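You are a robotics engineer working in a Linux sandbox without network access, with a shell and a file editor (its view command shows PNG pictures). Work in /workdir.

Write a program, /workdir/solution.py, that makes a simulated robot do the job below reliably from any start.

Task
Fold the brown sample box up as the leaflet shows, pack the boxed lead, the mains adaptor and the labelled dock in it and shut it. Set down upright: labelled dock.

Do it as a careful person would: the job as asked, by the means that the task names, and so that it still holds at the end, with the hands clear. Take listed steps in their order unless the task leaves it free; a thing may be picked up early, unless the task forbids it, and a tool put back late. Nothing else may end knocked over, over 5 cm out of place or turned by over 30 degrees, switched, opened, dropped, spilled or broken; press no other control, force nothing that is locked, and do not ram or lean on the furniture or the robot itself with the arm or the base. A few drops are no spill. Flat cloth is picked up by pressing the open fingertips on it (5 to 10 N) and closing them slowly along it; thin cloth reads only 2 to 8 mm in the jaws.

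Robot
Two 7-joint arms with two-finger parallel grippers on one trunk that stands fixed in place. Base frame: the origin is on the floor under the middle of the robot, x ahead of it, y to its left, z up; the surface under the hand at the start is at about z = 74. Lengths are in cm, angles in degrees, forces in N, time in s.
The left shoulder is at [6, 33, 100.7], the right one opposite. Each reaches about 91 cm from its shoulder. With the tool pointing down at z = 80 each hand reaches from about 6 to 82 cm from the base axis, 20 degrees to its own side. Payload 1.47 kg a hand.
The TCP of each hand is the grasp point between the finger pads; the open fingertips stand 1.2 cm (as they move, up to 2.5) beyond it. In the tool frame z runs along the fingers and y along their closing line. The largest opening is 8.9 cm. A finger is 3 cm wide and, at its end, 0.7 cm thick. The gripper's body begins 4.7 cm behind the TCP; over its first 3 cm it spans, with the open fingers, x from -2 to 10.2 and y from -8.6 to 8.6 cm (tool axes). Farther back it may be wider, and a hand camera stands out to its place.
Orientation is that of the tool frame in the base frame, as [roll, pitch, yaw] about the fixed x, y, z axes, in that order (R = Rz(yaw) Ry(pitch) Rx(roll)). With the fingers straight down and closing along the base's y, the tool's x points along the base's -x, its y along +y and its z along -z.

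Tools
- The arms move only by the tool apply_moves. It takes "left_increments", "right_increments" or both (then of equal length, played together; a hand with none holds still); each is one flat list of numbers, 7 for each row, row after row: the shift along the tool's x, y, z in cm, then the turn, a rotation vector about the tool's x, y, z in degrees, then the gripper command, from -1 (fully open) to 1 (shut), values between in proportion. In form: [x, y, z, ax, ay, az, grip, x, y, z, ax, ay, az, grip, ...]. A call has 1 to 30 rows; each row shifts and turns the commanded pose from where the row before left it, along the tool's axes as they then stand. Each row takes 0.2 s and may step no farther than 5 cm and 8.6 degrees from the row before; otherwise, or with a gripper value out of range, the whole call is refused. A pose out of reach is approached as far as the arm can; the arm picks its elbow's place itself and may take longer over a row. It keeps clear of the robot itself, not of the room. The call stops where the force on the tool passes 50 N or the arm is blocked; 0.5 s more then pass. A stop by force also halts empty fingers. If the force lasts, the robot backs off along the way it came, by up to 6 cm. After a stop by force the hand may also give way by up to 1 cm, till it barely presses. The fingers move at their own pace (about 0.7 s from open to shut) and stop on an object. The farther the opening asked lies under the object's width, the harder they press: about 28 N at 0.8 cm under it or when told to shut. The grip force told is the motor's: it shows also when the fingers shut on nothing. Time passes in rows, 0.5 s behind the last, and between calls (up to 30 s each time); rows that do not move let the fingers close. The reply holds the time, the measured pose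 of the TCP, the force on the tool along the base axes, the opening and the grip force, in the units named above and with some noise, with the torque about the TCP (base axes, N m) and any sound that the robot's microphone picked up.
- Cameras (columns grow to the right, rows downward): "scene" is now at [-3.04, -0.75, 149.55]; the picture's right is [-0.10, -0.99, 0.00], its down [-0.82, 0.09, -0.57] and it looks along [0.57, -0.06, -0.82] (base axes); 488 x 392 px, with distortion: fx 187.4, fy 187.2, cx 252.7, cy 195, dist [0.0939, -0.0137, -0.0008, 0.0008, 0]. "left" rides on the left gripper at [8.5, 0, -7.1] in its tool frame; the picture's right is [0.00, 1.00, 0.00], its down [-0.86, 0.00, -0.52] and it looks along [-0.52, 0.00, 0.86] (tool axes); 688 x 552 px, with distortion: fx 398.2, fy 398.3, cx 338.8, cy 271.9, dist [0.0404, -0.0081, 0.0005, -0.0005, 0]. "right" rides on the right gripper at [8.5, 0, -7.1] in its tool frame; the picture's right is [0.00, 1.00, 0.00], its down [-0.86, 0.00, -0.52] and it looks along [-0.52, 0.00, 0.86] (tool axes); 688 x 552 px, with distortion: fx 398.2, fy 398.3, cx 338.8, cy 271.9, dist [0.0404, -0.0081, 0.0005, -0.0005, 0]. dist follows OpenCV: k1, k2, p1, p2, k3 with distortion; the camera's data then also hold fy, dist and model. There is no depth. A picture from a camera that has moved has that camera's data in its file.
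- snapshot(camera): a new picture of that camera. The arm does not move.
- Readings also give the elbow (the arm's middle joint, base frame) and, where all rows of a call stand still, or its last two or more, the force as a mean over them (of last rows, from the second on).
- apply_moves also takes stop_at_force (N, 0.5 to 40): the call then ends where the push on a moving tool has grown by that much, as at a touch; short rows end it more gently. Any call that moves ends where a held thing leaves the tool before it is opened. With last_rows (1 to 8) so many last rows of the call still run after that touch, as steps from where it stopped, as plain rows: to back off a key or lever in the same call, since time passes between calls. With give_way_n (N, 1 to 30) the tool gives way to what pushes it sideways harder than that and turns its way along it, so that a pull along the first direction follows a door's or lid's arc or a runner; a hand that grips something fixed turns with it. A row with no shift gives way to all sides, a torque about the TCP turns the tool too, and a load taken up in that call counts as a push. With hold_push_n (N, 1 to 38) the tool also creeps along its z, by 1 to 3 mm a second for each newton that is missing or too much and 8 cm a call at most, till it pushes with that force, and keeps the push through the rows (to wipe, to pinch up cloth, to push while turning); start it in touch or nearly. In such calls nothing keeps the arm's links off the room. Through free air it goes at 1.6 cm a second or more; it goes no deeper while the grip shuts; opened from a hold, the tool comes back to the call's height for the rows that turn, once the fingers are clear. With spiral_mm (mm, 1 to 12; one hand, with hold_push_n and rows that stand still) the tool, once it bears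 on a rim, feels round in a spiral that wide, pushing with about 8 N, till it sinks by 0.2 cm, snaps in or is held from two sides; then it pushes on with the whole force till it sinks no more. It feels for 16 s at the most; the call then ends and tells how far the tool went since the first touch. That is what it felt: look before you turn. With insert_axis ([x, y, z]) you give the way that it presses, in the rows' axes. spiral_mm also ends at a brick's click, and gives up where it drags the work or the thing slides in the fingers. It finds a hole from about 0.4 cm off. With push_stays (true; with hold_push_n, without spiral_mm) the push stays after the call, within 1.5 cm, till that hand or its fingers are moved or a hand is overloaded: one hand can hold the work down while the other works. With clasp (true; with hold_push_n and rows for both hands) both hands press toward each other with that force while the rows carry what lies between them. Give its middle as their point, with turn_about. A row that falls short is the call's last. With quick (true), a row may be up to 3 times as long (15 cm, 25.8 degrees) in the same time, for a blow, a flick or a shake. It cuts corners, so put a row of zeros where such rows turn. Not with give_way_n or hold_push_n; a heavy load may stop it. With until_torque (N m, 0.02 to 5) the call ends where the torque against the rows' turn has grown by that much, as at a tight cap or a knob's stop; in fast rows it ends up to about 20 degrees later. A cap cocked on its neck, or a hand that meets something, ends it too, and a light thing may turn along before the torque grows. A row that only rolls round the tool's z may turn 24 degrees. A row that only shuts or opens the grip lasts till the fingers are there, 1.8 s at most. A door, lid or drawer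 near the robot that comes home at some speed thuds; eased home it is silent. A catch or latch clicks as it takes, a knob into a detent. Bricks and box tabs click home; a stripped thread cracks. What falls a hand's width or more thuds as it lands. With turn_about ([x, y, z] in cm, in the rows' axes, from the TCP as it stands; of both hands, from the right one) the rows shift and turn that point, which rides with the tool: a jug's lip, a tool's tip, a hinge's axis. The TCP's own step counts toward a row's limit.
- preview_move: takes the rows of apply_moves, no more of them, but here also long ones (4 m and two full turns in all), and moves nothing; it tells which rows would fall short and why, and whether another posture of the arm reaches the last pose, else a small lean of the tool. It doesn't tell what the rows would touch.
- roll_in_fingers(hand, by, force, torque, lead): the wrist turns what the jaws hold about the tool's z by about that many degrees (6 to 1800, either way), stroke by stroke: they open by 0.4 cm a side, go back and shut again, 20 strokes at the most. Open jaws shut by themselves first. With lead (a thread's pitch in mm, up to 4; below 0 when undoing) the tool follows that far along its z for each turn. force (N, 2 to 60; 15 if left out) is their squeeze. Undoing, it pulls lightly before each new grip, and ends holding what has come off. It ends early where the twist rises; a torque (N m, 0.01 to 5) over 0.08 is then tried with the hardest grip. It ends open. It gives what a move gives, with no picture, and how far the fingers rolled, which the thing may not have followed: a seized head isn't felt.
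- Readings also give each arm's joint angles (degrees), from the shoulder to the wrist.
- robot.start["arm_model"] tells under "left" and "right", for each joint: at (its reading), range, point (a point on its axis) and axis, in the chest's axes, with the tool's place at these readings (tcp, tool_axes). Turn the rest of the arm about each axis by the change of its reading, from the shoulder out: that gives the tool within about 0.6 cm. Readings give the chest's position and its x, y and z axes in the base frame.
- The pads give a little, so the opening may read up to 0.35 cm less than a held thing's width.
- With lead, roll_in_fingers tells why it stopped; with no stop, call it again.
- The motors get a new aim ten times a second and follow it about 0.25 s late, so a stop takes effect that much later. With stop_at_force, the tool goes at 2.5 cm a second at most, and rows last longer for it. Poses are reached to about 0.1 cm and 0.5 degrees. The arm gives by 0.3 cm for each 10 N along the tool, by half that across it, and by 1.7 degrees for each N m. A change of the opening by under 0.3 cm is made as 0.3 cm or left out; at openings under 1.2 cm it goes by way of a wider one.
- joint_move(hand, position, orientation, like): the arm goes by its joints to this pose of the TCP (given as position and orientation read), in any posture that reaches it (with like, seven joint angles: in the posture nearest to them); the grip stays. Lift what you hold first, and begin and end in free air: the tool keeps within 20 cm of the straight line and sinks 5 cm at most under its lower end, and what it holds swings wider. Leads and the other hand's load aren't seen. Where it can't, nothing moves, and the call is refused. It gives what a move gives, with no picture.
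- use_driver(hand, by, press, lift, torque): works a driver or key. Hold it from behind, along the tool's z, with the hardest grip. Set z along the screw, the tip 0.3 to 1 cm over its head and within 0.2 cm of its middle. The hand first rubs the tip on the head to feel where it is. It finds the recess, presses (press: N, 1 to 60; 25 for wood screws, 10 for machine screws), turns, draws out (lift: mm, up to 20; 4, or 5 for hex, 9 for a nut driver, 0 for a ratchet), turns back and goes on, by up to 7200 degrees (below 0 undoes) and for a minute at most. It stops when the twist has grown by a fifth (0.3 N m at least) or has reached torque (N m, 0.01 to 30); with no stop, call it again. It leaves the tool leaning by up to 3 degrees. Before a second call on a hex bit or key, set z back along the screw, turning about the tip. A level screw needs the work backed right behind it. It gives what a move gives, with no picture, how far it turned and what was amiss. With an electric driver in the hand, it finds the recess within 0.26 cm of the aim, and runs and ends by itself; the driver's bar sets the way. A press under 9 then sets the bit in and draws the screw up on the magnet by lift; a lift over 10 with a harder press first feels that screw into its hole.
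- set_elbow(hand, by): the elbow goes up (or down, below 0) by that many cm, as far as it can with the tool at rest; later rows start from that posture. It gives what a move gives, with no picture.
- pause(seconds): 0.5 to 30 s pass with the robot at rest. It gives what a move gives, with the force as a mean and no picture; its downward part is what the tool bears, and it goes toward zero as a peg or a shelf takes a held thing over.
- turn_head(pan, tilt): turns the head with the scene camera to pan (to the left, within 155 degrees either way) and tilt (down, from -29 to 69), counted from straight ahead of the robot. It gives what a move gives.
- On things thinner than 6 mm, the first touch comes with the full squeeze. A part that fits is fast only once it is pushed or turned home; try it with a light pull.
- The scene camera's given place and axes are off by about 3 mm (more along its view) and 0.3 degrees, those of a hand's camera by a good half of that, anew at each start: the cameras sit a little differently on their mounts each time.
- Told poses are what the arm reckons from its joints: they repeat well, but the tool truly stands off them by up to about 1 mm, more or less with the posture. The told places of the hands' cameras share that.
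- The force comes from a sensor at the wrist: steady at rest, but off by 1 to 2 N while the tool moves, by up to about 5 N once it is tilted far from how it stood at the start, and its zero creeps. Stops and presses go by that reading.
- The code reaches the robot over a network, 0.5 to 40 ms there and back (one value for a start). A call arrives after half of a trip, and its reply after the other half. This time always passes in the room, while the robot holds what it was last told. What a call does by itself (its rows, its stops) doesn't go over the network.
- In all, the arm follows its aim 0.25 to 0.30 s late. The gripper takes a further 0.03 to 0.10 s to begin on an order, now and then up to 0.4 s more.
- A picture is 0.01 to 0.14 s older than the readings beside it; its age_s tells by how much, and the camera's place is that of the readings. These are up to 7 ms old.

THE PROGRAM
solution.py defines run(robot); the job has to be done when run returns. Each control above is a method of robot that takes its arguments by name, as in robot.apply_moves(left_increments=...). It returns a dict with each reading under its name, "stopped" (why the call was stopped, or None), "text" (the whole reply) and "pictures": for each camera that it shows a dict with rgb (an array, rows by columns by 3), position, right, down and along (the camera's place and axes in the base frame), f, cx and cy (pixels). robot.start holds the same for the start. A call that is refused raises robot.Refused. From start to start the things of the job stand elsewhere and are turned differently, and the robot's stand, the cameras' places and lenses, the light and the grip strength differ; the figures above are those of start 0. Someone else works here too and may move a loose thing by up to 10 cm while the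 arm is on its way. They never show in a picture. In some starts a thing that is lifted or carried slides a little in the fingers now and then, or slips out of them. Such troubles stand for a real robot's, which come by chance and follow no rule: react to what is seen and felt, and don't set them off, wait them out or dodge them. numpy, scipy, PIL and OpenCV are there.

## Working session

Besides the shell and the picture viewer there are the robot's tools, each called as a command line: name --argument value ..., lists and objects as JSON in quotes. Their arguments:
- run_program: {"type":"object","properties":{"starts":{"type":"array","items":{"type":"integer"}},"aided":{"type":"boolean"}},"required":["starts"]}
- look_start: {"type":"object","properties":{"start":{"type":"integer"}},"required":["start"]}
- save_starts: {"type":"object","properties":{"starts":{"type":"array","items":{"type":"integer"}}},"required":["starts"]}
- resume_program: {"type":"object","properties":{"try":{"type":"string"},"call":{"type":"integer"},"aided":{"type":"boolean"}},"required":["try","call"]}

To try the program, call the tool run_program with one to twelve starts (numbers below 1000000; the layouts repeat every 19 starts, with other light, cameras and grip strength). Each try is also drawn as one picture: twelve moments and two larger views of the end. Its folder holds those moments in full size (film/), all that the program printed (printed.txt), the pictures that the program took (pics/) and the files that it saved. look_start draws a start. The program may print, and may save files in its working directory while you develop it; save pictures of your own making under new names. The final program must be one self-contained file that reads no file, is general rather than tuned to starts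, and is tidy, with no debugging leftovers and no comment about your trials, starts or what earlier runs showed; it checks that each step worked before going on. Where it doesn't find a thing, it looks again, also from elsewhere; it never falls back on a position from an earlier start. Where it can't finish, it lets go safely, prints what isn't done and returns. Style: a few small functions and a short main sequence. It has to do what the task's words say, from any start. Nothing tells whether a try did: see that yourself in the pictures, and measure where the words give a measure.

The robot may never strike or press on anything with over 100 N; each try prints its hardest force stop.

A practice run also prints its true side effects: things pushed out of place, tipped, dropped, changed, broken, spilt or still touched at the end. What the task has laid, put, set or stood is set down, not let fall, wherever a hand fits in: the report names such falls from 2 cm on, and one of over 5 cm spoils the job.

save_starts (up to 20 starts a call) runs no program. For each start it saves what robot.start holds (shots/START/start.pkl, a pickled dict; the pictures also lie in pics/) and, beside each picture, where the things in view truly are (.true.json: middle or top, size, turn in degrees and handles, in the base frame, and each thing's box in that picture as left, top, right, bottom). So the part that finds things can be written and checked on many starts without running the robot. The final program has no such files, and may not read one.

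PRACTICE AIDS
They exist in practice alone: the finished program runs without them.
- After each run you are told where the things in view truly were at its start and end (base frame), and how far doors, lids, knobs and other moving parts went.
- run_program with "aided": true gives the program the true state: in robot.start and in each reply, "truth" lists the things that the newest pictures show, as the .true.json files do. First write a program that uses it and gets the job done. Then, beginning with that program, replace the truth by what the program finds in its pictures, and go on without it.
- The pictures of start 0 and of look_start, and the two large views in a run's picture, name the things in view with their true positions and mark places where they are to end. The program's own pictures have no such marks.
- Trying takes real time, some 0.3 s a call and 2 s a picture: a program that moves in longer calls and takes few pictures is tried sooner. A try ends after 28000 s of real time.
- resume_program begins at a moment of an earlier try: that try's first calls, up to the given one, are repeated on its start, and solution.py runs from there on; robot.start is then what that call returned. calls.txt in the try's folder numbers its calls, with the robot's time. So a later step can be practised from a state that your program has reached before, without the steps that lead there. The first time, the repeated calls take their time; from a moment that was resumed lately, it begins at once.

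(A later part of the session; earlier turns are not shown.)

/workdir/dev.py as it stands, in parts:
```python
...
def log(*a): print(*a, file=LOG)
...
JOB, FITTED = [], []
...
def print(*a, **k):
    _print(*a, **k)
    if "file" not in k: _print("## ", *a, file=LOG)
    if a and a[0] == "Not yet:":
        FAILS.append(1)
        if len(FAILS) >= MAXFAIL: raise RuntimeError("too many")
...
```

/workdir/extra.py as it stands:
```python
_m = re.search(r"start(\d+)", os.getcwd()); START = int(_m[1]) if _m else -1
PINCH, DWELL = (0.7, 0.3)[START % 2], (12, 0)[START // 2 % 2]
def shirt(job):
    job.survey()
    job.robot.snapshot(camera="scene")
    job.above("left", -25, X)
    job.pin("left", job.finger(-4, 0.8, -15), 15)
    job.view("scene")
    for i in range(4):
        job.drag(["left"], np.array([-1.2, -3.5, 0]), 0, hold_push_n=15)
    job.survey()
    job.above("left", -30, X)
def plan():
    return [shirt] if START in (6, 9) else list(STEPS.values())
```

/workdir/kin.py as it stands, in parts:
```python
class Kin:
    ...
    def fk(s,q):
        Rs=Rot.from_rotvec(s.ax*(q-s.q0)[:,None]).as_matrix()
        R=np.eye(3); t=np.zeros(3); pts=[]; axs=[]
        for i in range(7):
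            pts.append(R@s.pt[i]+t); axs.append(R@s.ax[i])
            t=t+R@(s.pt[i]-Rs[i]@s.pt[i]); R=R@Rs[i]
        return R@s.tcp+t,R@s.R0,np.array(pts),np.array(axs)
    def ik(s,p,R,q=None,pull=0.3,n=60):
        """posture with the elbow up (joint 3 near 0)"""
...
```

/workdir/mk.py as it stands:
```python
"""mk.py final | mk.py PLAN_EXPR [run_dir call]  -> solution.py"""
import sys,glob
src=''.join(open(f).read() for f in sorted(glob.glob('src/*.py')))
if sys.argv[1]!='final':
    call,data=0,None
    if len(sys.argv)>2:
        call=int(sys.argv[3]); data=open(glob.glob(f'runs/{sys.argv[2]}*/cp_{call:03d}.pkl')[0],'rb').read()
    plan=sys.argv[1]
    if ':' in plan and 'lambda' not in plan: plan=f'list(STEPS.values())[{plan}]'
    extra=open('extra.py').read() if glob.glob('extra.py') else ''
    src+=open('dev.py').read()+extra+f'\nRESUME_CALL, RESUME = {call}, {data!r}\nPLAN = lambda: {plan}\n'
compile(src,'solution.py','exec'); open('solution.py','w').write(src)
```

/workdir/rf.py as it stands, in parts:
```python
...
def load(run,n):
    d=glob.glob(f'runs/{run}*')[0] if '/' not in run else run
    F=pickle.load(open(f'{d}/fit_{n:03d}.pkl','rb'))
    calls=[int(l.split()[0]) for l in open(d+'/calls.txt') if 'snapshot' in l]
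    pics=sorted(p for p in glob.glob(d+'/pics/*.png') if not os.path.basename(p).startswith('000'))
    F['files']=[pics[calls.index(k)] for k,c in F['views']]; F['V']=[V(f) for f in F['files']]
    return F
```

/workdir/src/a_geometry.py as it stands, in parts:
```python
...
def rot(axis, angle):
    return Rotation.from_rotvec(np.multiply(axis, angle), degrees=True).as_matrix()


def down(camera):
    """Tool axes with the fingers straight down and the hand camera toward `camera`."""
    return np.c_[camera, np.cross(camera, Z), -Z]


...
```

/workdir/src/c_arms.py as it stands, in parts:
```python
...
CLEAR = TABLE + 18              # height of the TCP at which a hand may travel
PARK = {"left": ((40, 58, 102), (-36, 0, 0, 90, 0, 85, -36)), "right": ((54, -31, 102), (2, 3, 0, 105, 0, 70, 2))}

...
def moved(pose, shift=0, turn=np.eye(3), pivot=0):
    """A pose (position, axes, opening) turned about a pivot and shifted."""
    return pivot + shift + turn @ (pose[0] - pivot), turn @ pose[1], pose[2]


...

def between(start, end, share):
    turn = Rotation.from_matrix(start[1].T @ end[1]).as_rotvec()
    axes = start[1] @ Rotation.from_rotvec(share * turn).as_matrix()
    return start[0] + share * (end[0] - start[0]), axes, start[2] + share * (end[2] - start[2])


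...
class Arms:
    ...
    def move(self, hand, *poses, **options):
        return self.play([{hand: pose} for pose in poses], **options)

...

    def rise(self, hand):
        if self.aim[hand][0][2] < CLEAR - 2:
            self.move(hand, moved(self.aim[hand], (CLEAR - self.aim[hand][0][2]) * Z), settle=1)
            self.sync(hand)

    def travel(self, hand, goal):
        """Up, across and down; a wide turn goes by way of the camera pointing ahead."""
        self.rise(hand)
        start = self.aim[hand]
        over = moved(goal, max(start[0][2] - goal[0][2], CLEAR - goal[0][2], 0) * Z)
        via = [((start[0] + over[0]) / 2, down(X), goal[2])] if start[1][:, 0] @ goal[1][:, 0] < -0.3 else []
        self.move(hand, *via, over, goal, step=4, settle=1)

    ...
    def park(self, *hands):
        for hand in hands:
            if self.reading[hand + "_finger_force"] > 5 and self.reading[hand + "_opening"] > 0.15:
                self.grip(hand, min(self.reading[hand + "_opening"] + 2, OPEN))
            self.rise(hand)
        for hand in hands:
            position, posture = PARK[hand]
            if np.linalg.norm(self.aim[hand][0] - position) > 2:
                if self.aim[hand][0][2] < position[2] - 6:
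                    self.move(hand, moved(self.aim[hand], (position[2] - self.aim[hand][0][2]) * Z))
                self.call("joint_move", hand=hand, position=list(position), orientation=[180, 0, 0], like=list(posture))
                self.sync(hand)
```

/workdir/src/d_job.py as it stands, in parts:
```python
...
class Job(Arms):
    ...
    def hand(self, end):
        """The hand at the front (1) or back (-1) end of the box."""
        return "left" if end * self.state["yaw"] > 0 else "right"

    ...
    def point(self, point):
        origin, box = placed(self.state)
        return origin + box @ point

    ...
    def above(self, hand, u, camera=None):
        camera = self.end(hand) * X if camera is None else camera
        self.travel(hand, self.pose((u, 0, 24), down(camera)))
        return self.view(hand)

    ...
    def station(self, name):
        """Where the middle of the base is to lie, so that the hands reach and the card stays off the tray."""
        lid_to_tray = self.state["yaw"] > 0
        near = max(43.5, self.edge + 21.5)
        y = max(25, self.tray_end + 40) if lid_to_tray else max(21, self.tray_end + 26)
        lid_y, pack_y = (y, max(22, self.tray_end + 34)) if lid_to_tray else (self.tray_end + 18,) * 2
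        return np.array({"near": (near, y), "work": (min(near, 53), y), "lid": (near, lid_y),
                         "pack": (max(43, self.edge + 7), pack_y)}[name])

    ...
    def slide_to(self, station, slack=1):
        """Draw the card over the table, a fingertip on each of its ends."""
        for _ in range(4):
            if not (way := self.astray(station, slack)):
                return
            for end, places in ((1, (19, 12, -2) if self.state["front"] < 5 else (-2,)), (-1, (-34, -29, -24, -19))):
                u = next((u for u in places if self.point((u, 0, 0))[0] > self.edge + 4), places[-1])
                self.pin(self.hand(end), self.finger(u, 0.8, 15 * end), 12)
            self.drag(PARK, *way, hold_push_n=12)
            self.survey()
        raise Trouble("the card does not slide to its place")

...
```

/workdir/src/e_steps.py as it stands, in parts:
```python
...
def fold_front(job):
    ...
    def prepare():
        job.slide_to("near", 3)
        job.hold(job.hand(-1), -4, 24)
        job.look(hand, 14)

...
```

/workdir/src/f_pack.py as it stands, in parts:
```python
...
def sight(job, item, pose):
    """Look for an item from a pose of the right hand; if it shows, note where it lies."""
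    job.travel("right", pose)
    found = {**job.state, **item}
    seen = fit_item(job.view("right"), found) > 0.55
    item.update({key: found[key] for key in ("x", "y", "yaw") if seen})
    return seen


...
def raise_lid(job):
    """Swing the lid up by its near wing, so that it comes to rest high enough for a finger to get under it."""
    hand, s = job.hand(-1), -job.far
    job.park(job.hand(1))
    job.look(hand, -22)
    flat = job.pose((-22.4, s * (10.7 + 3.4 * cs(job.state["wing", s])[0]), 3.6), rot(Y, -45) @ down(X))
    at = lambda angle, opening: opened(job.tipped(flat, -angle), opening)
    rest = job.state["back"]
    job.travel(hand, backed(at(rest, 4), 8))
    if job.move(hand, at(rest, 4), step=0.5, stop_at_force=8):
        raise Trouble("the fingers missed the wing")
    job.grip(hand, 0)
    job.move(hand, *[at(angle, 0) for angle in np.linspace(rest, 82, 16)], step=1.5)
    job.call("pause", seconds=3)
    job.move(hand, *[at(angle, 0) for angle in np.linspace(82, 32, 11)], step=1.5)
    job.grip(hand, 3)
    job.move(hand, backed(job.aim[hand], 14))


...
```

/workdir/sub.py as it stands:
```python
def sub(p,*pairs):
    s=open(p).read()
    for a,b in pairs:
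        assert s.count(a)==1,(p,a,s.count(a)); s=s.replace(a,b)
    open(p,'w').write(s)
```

```bash
cd /workdir && python3 - <<'E'
from sub import sub
sub('src/d_job.py',
('''        return np.array({"near": (near, y), "work": (min(near, 53), y), "lid": (near, lid_y),''',
 '''        return np.array({"near": (near, y), "work": (min(near, 53), y), "lid": (max(43.5, self.edge + 19.5), lid_y),'''),
('''                u = next((u for u in places if self.point((u, 0, 0))[0] > self.edge + 4), places[-1])
''','''                shoulder = SHOULDER[self.hand(end)]
                u = min(places, key=lambda u: max(self.edge + 4 - self.point((u, 0, 0))[0], 0)
                        + max(np.linalg.norm(self.point((u, 0, 0))[:2] - shoulder) - 64, 0))
'''),
('''(19, 12, -2) if self.state["front"] < 5''','''(19, 12, 5, -2) if self.state["front"] < 5'''))
sub('src/c_arms.py',('''PARK = {''','''SHOULDER = {"left": (6, 33), "right": (6, -33)}
PARK = {'''))
sub('src/e_steps.py',('''job.slide_to("near", 3)''','''job.slide_to("work", 3)'''))
E
time python3 dry.py 10 11 14 6 9 0 3; cat kin.py
python3 - <<'E'
import json
for i in range(19):
    T={t['name']:t for f in('scene','right','left') for t in json.load(open(f'/workdir/shots/{i}/pics/000_{f}.true.json'))['things']}
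    b=T['brown sample box']; print(i,b['centre'],b['yaw']-90, {k:(T[k]['centre'][:2],T[k]['size']) for k in T if 'centre' in T[k] and 'brown' not in k and k not in('boxed lead','mains adaptor','labelled dock') and 'now' not in T[k]} if i in (6,9,10) else '')
E
```

```text
10 t=1109 calls=438 pics=83 [('The box is folded, packed and shut.',)]
     r:travel<above<find_box 1.2 [ 62.   7. 102.] [ 35.  47.   2.  41.  -1.  91. 126.]
11 t=1108 calls=432 pics=83 [('The box is folded, packed and shut.',)]
     r:rise<travel<sight<pack_item<pack 43.3 [43. 19. 87.] [ 55. 109.   0.  -3.  -0. 138. -36.]
     r:travel<sight<pack_item<pack 35.7 [43. 19. 93.] [ 54.  99.   0.  -3.  -0. 136. -36.]
     r:travel<sight<locate<pack_item<pack 56.4 [ 65. -30. 102.] [  4. 100.  -0.  -3.  -3. 156.   0.]
     r:pick<pack_item<pack 53.3 [ 65. -30.  80.] [  3. 118.   1.  -3.  -1. 149.   2.]
     r:grip<pick<pack_item<pack 50.8 [ 65. -30.  77.] [  3. 118.   1.  -3.  -1. 146.   2.]
     r:pack_item<pack 51.0 [ 58. -12.  88.] [ 23. 112.   0.  -3.   0. 156.  -7.]
     r:set_down<pack_item<pack 50.4 [43. 19. 77.] [ 55. 118.   0.  -3.  -0. 139. -36.]
     r:grip<set_down<pack_item<pack 49.9 [43. 19. 77.] [ 55. 118.   0.  -3.  -0. 138. -36.]
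     r:travel<above<look<raise_lid<shut 43.3 [ 47.   0. 100.] [ 38.  96.  -1.  -3.   4. 160. 131.]
     r:travel<raise_lid<shut 74.4 [ 36.  -6. 100.] [ 45. 118.  22.  -3.  20. 178. -32.]
     r:raise_lid<shut 69.9 [36. -4. 87.] [ 50. 118.  28.  -3.  27. 171. -37.]
     r:grip<raise_lid<shut 68.2 [36. -1. 82.] [ 52. 118.  23.  -3.  26. 166. -36.]
14 t=993 calls=394 pics=80 [('The box is folded, packed and shut.',)]
     r:raise_lid<shut 65.2 [32.  1. 98.] [ 54. 114.   8.  -3.   6. 177. -34.]
     r:grip<raise_lid<shut 63.1 [32.  4. 87.] [ 56. 118.   8.  -3.   5. 170. -35.]
     r:travel<close_lid<shut 70.5 [ 43. -14. 100.] [ 38. 118.  43.  -3.  60. 168.  66.]
     r:close_lid<shut 71.9 [43. 10. 89.] [ 53. 118.  26.  -3.  50. 148.  74.]
     r:rise<close_lid<shut 72.0 [43. 26. 92.] [ 50. 118.   6.  -3.  36. 142.  81.]
     r:park<close_lid<shut 63.3 [ 43.  26. 102.] [ 48. 109.   5.  -3.  36. 138.  79.]
6 t=972 calls=387 pics=77 [('The box is folded, packed and shut.',)]
     l:prise<bend<fold_sides 1.0 [24. 24. 77.] [ 20. -26.  12. 181.  13.  24. 114.]
     l:travel<sweep<fold<bend<fold_sides 0.7 [24. 24. 78.] [ 19. -31.  12. 181.  12.  29. 109.]
     l:prise<bend<bend_lid 3.0 [26. 31. 77.] [  1. -29.   8. 181.  10.  26.  95.]
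     l:travel<sweep<fold<bend<bend_lid 2.7 [26. 31. 78.] [  0. -34.  10. 181.  11.  31.  89.]
9 t=969 calls=386 pics=77 [('The box is folded, packed and shut.',)]
     l:prise<bend<fold_sides 0.9 [24. 24. 77.] [ 20. -26.  12. 181.  13.  24. 114.]
     l:travel<sweep<fold<bend<fold_sides 0.7 [24. 24. 78.] [ 19. -31.  12. 181.  12.  29. 109.]
     l:prise<bend<bend_lid 3.0 [26. 35. 77.] [ -9. -29.   6. 181.   7.  26.  85.]
     l:travel<sweep<fold<bend<bend_lid 2.6 [26. 35. 78.] [-10. -34.   8. 181.   9.  31.  79.]
0 t=994 calls=395 pics=80 [('The box is folded, packed and shut.',)]
3 t=997 calls=394 pics=80 [('The box is folded, packed and shut.',)]
class Kin:
    def __init__(s,start,h):
        m=start['arm_model'][h]; C=np.array(start['chest position']); s.h=h
        s.q0=np.radians(m['at']); s.pt=np.array(m['point'])+C; s.ax=np.array([unit(a) for a in m['axis']])
        s.tcp=np.array(m['tcp'])+C; s.R0=Rot.from_matrix(np.array(m['tool_axes']).T).as_matrix(); s.lim=np.radians(m['range'])
    def fk(s,q):
        Rs=Rot.from_rotvec(s.ax*(q-s.q0)[:,None]).as_matrix()
        R=np.eye(3); t=np.zeros(3); pts=[]; axs=[]
        for i in range(7):
            pts.append(R@s.pt[i]+t); axs.append(R@s.ax[i])
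            t=t+R@(s.pt[i]-Rs[i]@s.pt[i]); R=R@Rs[i]
        return R@s.tcp+t,R@s.R0,np.array(pts),np.array(axs)
    def ik(s,p,R,q=None,pull=0.3,n=60):
        """posture with the elbow up (joint 3 near 0)"""
        if q is None:
            d=p-25*R[:,2]-s.pt[0]; az=np.arctan2(d[1],d[0])*s.ax[0,2]
            q=np.array([az,0,0,1.5,0,1.4,0.])
            _,Q,_,axs=s.fk(q); x=R[:,0]
            q[6]=np.arctan2(np.cross(Q[:,0],x)@axs[6],Q[:,0]@x)
        q=q.copy()
        for it in range(n):
            pp,Q,pts,axs=s.fk(q)
            e=np.r_[(p-pp)/30,Rot.from_matrix(R@Q.T).as_rotvec()]
            J=np.r_[np.cross(axs,pp-pts).T/30,axs.T]
            Ji=J.T@np.linalg.inv(J@J.T+1e-3*np.eye(6))
            g=np.zeros(7); g[2]=-q[2]*pull*(it<n*0.7)
            d=Ji@e+g-Ji@(J@g); d*=min(1,0.4/max(1e-9,np.abs(d).max()))
            q=np.clip(q+d,s.lim[:,0],s.lim[:,1])
        return q,np.linalg.norm(e)*30
0 [54.1, 20.8, 74.1] 55.0 
1 [39.5, 22.0, 74.1] -251.0 
2 [49.3, 22.7, 74.1] 54.0 
3 [47.6, 16.8, 74.1] -241.0 
4 [47.7, 21.6, 74.1] -266.0 
5 [42.7, 27.3, 74.1] 80.0 
real	0m19.694s
user	0m19.432s
sys	0m0.110s
Traceback (most recent call last):
  File "<stdin>", line 4, in <module>
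KeyError: 'size'
```

```bash
cd /workdir && python3 - <<'E'
import pickle,numpy as np,json
from scipy.spatial.transform import Rotation as Rot
def unit(v): v=np.array(v,float); return v/np.linalg.norm(v)
exec(open('kin.py').read())
np.set_printoptions(precision=1,suppress=True)
for i in (0,5,11):
    s=pickle.load(open(f'shots/{i}/start.pkl','rb')); K=Kin(s,'right')
    p,R,pts,axs=K.fk(np.radians([0,90,0,0,0,90,0])); print(s['chest position'],p,pts, np.degrees(K.lim).T)
    for z in (77,83,88,93,100):
        for d in np.arange(80,55,-0.5):
            q,e=K.ik(np.array([6+d*0.6,-33+d*0.8,z]),np.array([[0,1,0],[1,0,0],[0,0,-1.]]).T)
            if e<0.1: print(z,d,np.degrees(q)); break
for i in range(19):
    T={t['name']:t for f in('scene','right','left') for t in json.load(open(f'/workdir/shots/{i}/pics/000_{f}.true.json'))['things']}
    b=T['brown sample box']; print(i,b['centre'],(b['yaw']-90+180)%360-180, {k:T[k]['centre'][:2] for k in T if 'centre' in T[k] and 'brown' not in k and k not in('boxed lead','mains adaptor') and 'now' not in T[k]} if i in (6,9,10) else '')
E
```

```text
[0.0, -0.0, 100.71] [ 77.2 -33.   78.5] [[  6.  -33.  100.7]
 [  6.  -33.  100.7]
 [ 35.3 -33.  100.7]
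 [ 35.3 -33.   95.5]
 [ 69.6 -33.  103.2]
 [ 69.6 -33.  103.2]
 [ 77.2 -33.   93.5]] [[-175. -116. -175.   -3. -175.  -95. -175.]
 [ 175.  118.  175.  181.  175.  178.  175.]]
77 72.5 [ 53.1  79.    0.   22.9  -0.   78.1 -36.9]
83 72.0 [ 53.1  69.9  -0.   29.8   0.   80.3 -36.9]
88 71.5 [ 53.1  69.2   0.   22.9  -0.   87.7 -36.9]
93 70.0 [ 53.1  59.4  -0.   32.5   0.   88.1 -36.9]
100 68.0 [ 53.1  58.2   0.   22.9  -0.   98.8 -36.9]
[-0.02, -0.0, 100.68] [ 77.1 -33.   78.5] [[  6.  -33.  100.7]
 [  6.  -33.  100.7]
 [ 35.3 -33.  100.7]
 [ 35.3 -33.   95.4]
 [ 69.5 -33.  103.2]
 [ 69.5 -33.  103.2]
 [ 77.1 -33.   93.5]] [[-175. -116. -175.   -3. -175.  -95. -175.]
 [ 175.  118.  175.  181.  175.  178.  175.]]
77 72.5 [ 53.1  78.9   0.   22.9  -0.   78.1 -36.9]
83 72.0 [ 53.1  70.4  -0.   28.9  -0.   80.7 -36.9]
88 71.0 [ 53.1  62.7  -0.   34.7  -0.   82.5 -36.9]
93 70.0 [ 53.1  59.8  -0.   31.8  -0.   88.4 -36.9]
100 68.0 [ 53.1  58.2   0.   22.9  -0.   98.8 -36.9]
[-0.01, 0.01, 100.69] [ 77.2 -33.   78.5] [[  6.  -33.  100.7]
 [  6.  -33.  100.7]
 [ 35.3 -33.  100.7]
 [ 35.3 -33.   95.4]
 [ 69.5 -33.  103.2]
 [ 69.5 -33.  103.2]
 [ 77.1 -33.   93.5]] [[-175. -116. -175.   -3. -175.  -95. -175.]
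 [ 175.  118.  175.  181.  175.  178.  175.]]
77 72.5 [ 53.1  79.   -0.   22.9   0.   78.1 -36.9]
83 72.0 [ 53.1  69.9  -0.   29.7  -0.   80.3 -36.9]
88 71.5 [ 53.1  69.2  -0.   22.9   0.   87.8 -36.9]
93 70.0 [ 53.1  59.5  -0.   32.4  -0.   88.1 -36.9]
100 68.0 [ 53.1  58.2  -0.   22.9   0.   98.8 -36.9]
0 [54.1, 20.8, 74.1] 55.0 
1 [39.5, 22.0, 74.1] 109.0 
2 [49.3, 22.7, 74.1] 54.0 
3 [47.6, 16.8, 74.1] 119.0 
4 [47.7, 21.6, 74.1] 94.0 
5 [42.7, 27.3, 74.1] 80.0 
6 [48.8, 29.3, 74.2] -121.0 {'labelled dock': [49.5, -18.2], 'yellow tray': [52.8, -26.1], 'polishing cloth': [74.4, -37.8]}
7 [53.5, 25.0, 74.1] 88.0 
8 [35.4, 20.0, 74.1] 88.0 
9 [50.9, 33.8, 74.3] -103.0 {'labelled dock': [28.6, -14.6], 'yellow tray': [35.5, -19.5], 'box leaflet': [79.5, 22.5]}
10 [57.1, 26.3, 74.1] -110.0 {'labelled dock': [55.0, -21.8], 'yellow tray': [56.7, -30.2]}
11 [59.5, 28.0, 74.1] 52.0 
12 [57.3, 33.4, 74.1] 72.0 
13 [44.6, 25.9, 74.1] 110.0 
14 [47.4, 26.8, 74.1] 121.0 
15 [44.5, 28.0, 74.1] 94.0 
16 [53.4, 24.5, 74.1] 99.0 
17 [42.6, 20.2, 74.1] 75.0 
18 [44.5, 24.1, 74.1] 89.0 
```

```bash
cd /workdir && python3 - <<'E'
from sub import sub
sub('src/c_arms.py',
('''SHOULDER = {"left": (6, 33), "right": (6, -33)}''','''SHOULDER = {"left": (6, 33, 100.7), "right": (6, -33, 100.7)}'''),
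('''def between(start, end, share):''','''def within_reach(hand, pose):
    """The pose, drawn toward the shoulder as far as the arm's length demands."""
    x, y, z = pose[0] - 25 * pose[1][:, 2] - SHOULDER[hand]
    return moved(pose, np.array([x, y, 0]) * min(np.sqrt((70.5 ** 2 - z ** 2) / (x ** 2 + y ** 2)) - 1, 0))


def between(start, end, share):'''),
('''    def rise(self, hand):
        if self.aim[hand][0][2] < CLEAR - 2:
            self.move(hand, moved(self.aim[hand], (CLEAR - self.aim[hand][0][2]) * Z), settle=1)
''','''    def rise(self, hand, height=CLEAR):
        pose, lift = self.aim[hand], height - self.aim[hand][0][2]
        if lift > 2:
            self.move(hand, moved(pose, lift / 2 * Z), within_reach(hand, moved(pose, lift * Z)), settle=1)
'''),
('''        over = moved(goal, max(start[0][2] - goal[0][2], CLEAR - goal[0][2], 0) * Z)
''','''        over = within_reach(hand, moved(goal, max(start[0][2] - goal[0][2], CLEAR - goal[0][2], 0) * Z))
'''),
('''                if self.aim[hand][0][2] < position[2] - 6:
                    self.move(hand, moved(self.aim[hand], (position[2] - self.aim[hand][0][2]) * Z))
''','''                self.rise(hand, position[2] - 4)
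'''))
sub('src/d_job.py',
('''        self.travel(hand, self.pose((u, 0, 24), down(camera)))''','''        self.travel(hand, within_reach(hand, self.pose((u, 0, 24), down(camera))))'''),
('''        lid_y, pack_y = (y, max(22, self.tray_end + 34)) if lid_to_tray else (self.tray_end + 18,) * 2
        return np.array({"near": (near, y), "work": (min(near, 53), y), "lid": (max(43.5, self.edge + 19.5), lid_y),
                         "pack": (max(43, self.edge + 7), pack_y)}[name])''',
'''        lid_x, pack_x = max(43.5 if lid_to_tray else 47, self.edge + 19.5), max(43, self.edge + 7)
        lid_y, pack_y = (y, max(64 - pack_x, self.tray_end + 34)) if lid_to_tray else (self.tray_end + 18,) * 2
        return np.array({"near": (near, y), "work": (min(near, 53), y), "lid": (lid_x, lid_y), "pack": (pack_x, pack_y)}[name])'''),
('''                shoulder = SHOULDER[self.hand(end)]
''','''                shoulder = SHOULDER[self.hand(end)][:2]
'''))
sub('src/f_pack.py',('''    job.travel("right", pose)
''','''    job.travel("right", within_reach("right", pose))
'''))
s=open('kin.py').read()
s=s.replace("s.lim=np.radians(m['range'])","s.lim=np.radians(m['range']); s.lim[3,0]=np.radians(19)")
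open('kin.py','w').write(s)
E
time python3 dry.py 10 11 14 6 9 0 12
```

```text
10 t=1111 calls=438 pics=83 [('The box is folded, packed and shut.',)]
11 t=1109 calls=432 pics=83 [('The box is folded, packed and shut.',)]
14 t=994 calls=394 pics=80 [('The box is folded, packed and shut.',)]
     r:raise_lid<shut 117.0 [32.  8. 89.] [171. 118.  55.  19. -88. 140. -90.]
     r:grip<raise_lid<shut 96.2 [32.  4. 87.] [ 175.  118.   14.   19.  -91.  100. -175.]
     r:travel<close_lid<shut 99.5 [ 43. -14. 100.] [ 175.  118.   82.   19.  -89.  123. -175.]
     r:close_lid<shut 114.7 [43. 26. 82.] [ 175.  113.   95.   19.  -87.  118. -175.]
     r:rise<close_lid<shut 112.9 [43. 26. 92.] [ 175.  103.   82.   19.  -96.  120. -175.]
     r:rise<park<close_lid<shut 116.7 [43. 26. 98.] [ 175.  109.   91.   19.  -91.  122. -175.]
6 t=1000 calls=399 pics=80 [('The box is folded, packed and shut.',)]
     l:prise<bend<fold_sides 1.0 [24. 24. 77.] [ 20. -26.  12. 181.  13.  24. 114.]
     l:travel<sweep<fold<bend<fold_sides 0.7 [24. 24. 78.] [ 19. -31.  12. 181.  12.  29. 109.]
9 t=997 calls=398 pics=80 [('The box is folded, packed and shut.',)]
     l:prise<bend<fold_sides 0.9 [24. 24. 77.] [ 20. -26.  12. 181.  13.  24. 114.]
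     l:travel<sweep<fold<bend<fold_sides 0.7 [24. 24. 78.] [ 19. -31.  12. 181.  12.  29. 109.]
0 t=996 calls=395 pics=80 [('The box is folded, packed and shut.',)]
12 t=997 calls=395 pics=80 [('The box is folded, packed and shut.',)]
real	0m18.849s
user	0m18.853s
sys	0m0.084s
```

```bash
cd /workdir && python3 - <<'E'
from sub import sub
sub('src/f_pack.py',('rot(Y, -45) @ down(X))','rot(Y, -50) @ down(X))'),('np.linspace(rest, 82, 16)','np.linspace(rest, 78, 16)'),('np.linspace(82, 32, 11)','np.linspace(78, 32, 11)'))
E
python3 dry.py 14 11; head -1 runs/042_start8/log.txt | cut -c1-300; python3 mk.py 'plan()'
```

```text
14 t=995 calls=394 pics=80 [('The box is folded, packed and shut.',)]
11 t=1109 calls=432 pics=83 [('The box is folded, packed and shut.',)]
== CP 0 STEP find_box
```

```bash
cd /workdir && python3 - <<'E'
import json
L={}
for i in range(19):
    T={t['name']:t for f in('scene','right','left') for t in json.load(open(f'/workdir/shots/{i}/pics/000_{f}.true.json'))['things']}
    L[i]=tuple(T['brown sample box']['centre'][:2])
s=open('extra.py').read().split('\n',2)[2]
s=s.replace('''def plan():
''','''LAYOUTS = %r
def layout():
    c = JOB[0].robot.T["brown sample box"]["centre"][:2]
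    return min(LAYOUTS, key=lambda i: np.linalg.norm(np.subtract(LAYOUTS[i], c)))
def plan():
    global PINCH, DWELL
    START = layout()
    PINCH, DWELL = (0.7, 0.3)[START %% 2], (12, 0)[START // 2 %% 2]
    log("layout", START, PINCH, DWELL)
'''%L)
open('extra.py','w').write('PINCH, DWELL = 0.7, 12\n'+s)
E
cat extra.py | cut -c1-150; python3 mk.py 'plan()'
```

```text
PINCH, DWELL = 0.7, 12
def shirt(job):
    job.survey()
    job.robot.snapshot(camera="scene")
    job.above("left", -25, X)
    job.pin("left", job.finger(-4, 0.8, -15), 15)
    job.view("scene")
    for i in range(4):
        job.drag(["left"], np.array([-1.2, -3.5, 0]), 0, hold_push_n=15)
    job.survey()
    job.above("left", -30, X)
LAYOUTS = {0: (54.1, 20.8), 1: (39.5, 22.0), 2: (49.3, 22.7), 3: (47.6, 16.8), 4: (47.7, 21.6), 5: (42.7, 27.3), 6: (48.8, 29.3), 7: (53.5, 25.0), 8: 
def layout():
    c = JOB[0].robot.T["brown sample box"]["centre"][:2]
    return min(LAYOUTS, key=lambda i: np.linalg.norm(np.subtract(LAYOUTS[i], c)))
def plan():
    global PINCH, DWELL
    START = layout()
    PINCH, DWELL = (0.7, 0.3)[START % 2], (12, 0)[START // 2 % 2]
    log("layout", START, PINCH, DWELL)
    return [shirt] if START in (6, 9) else list(STEPS.values())
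```

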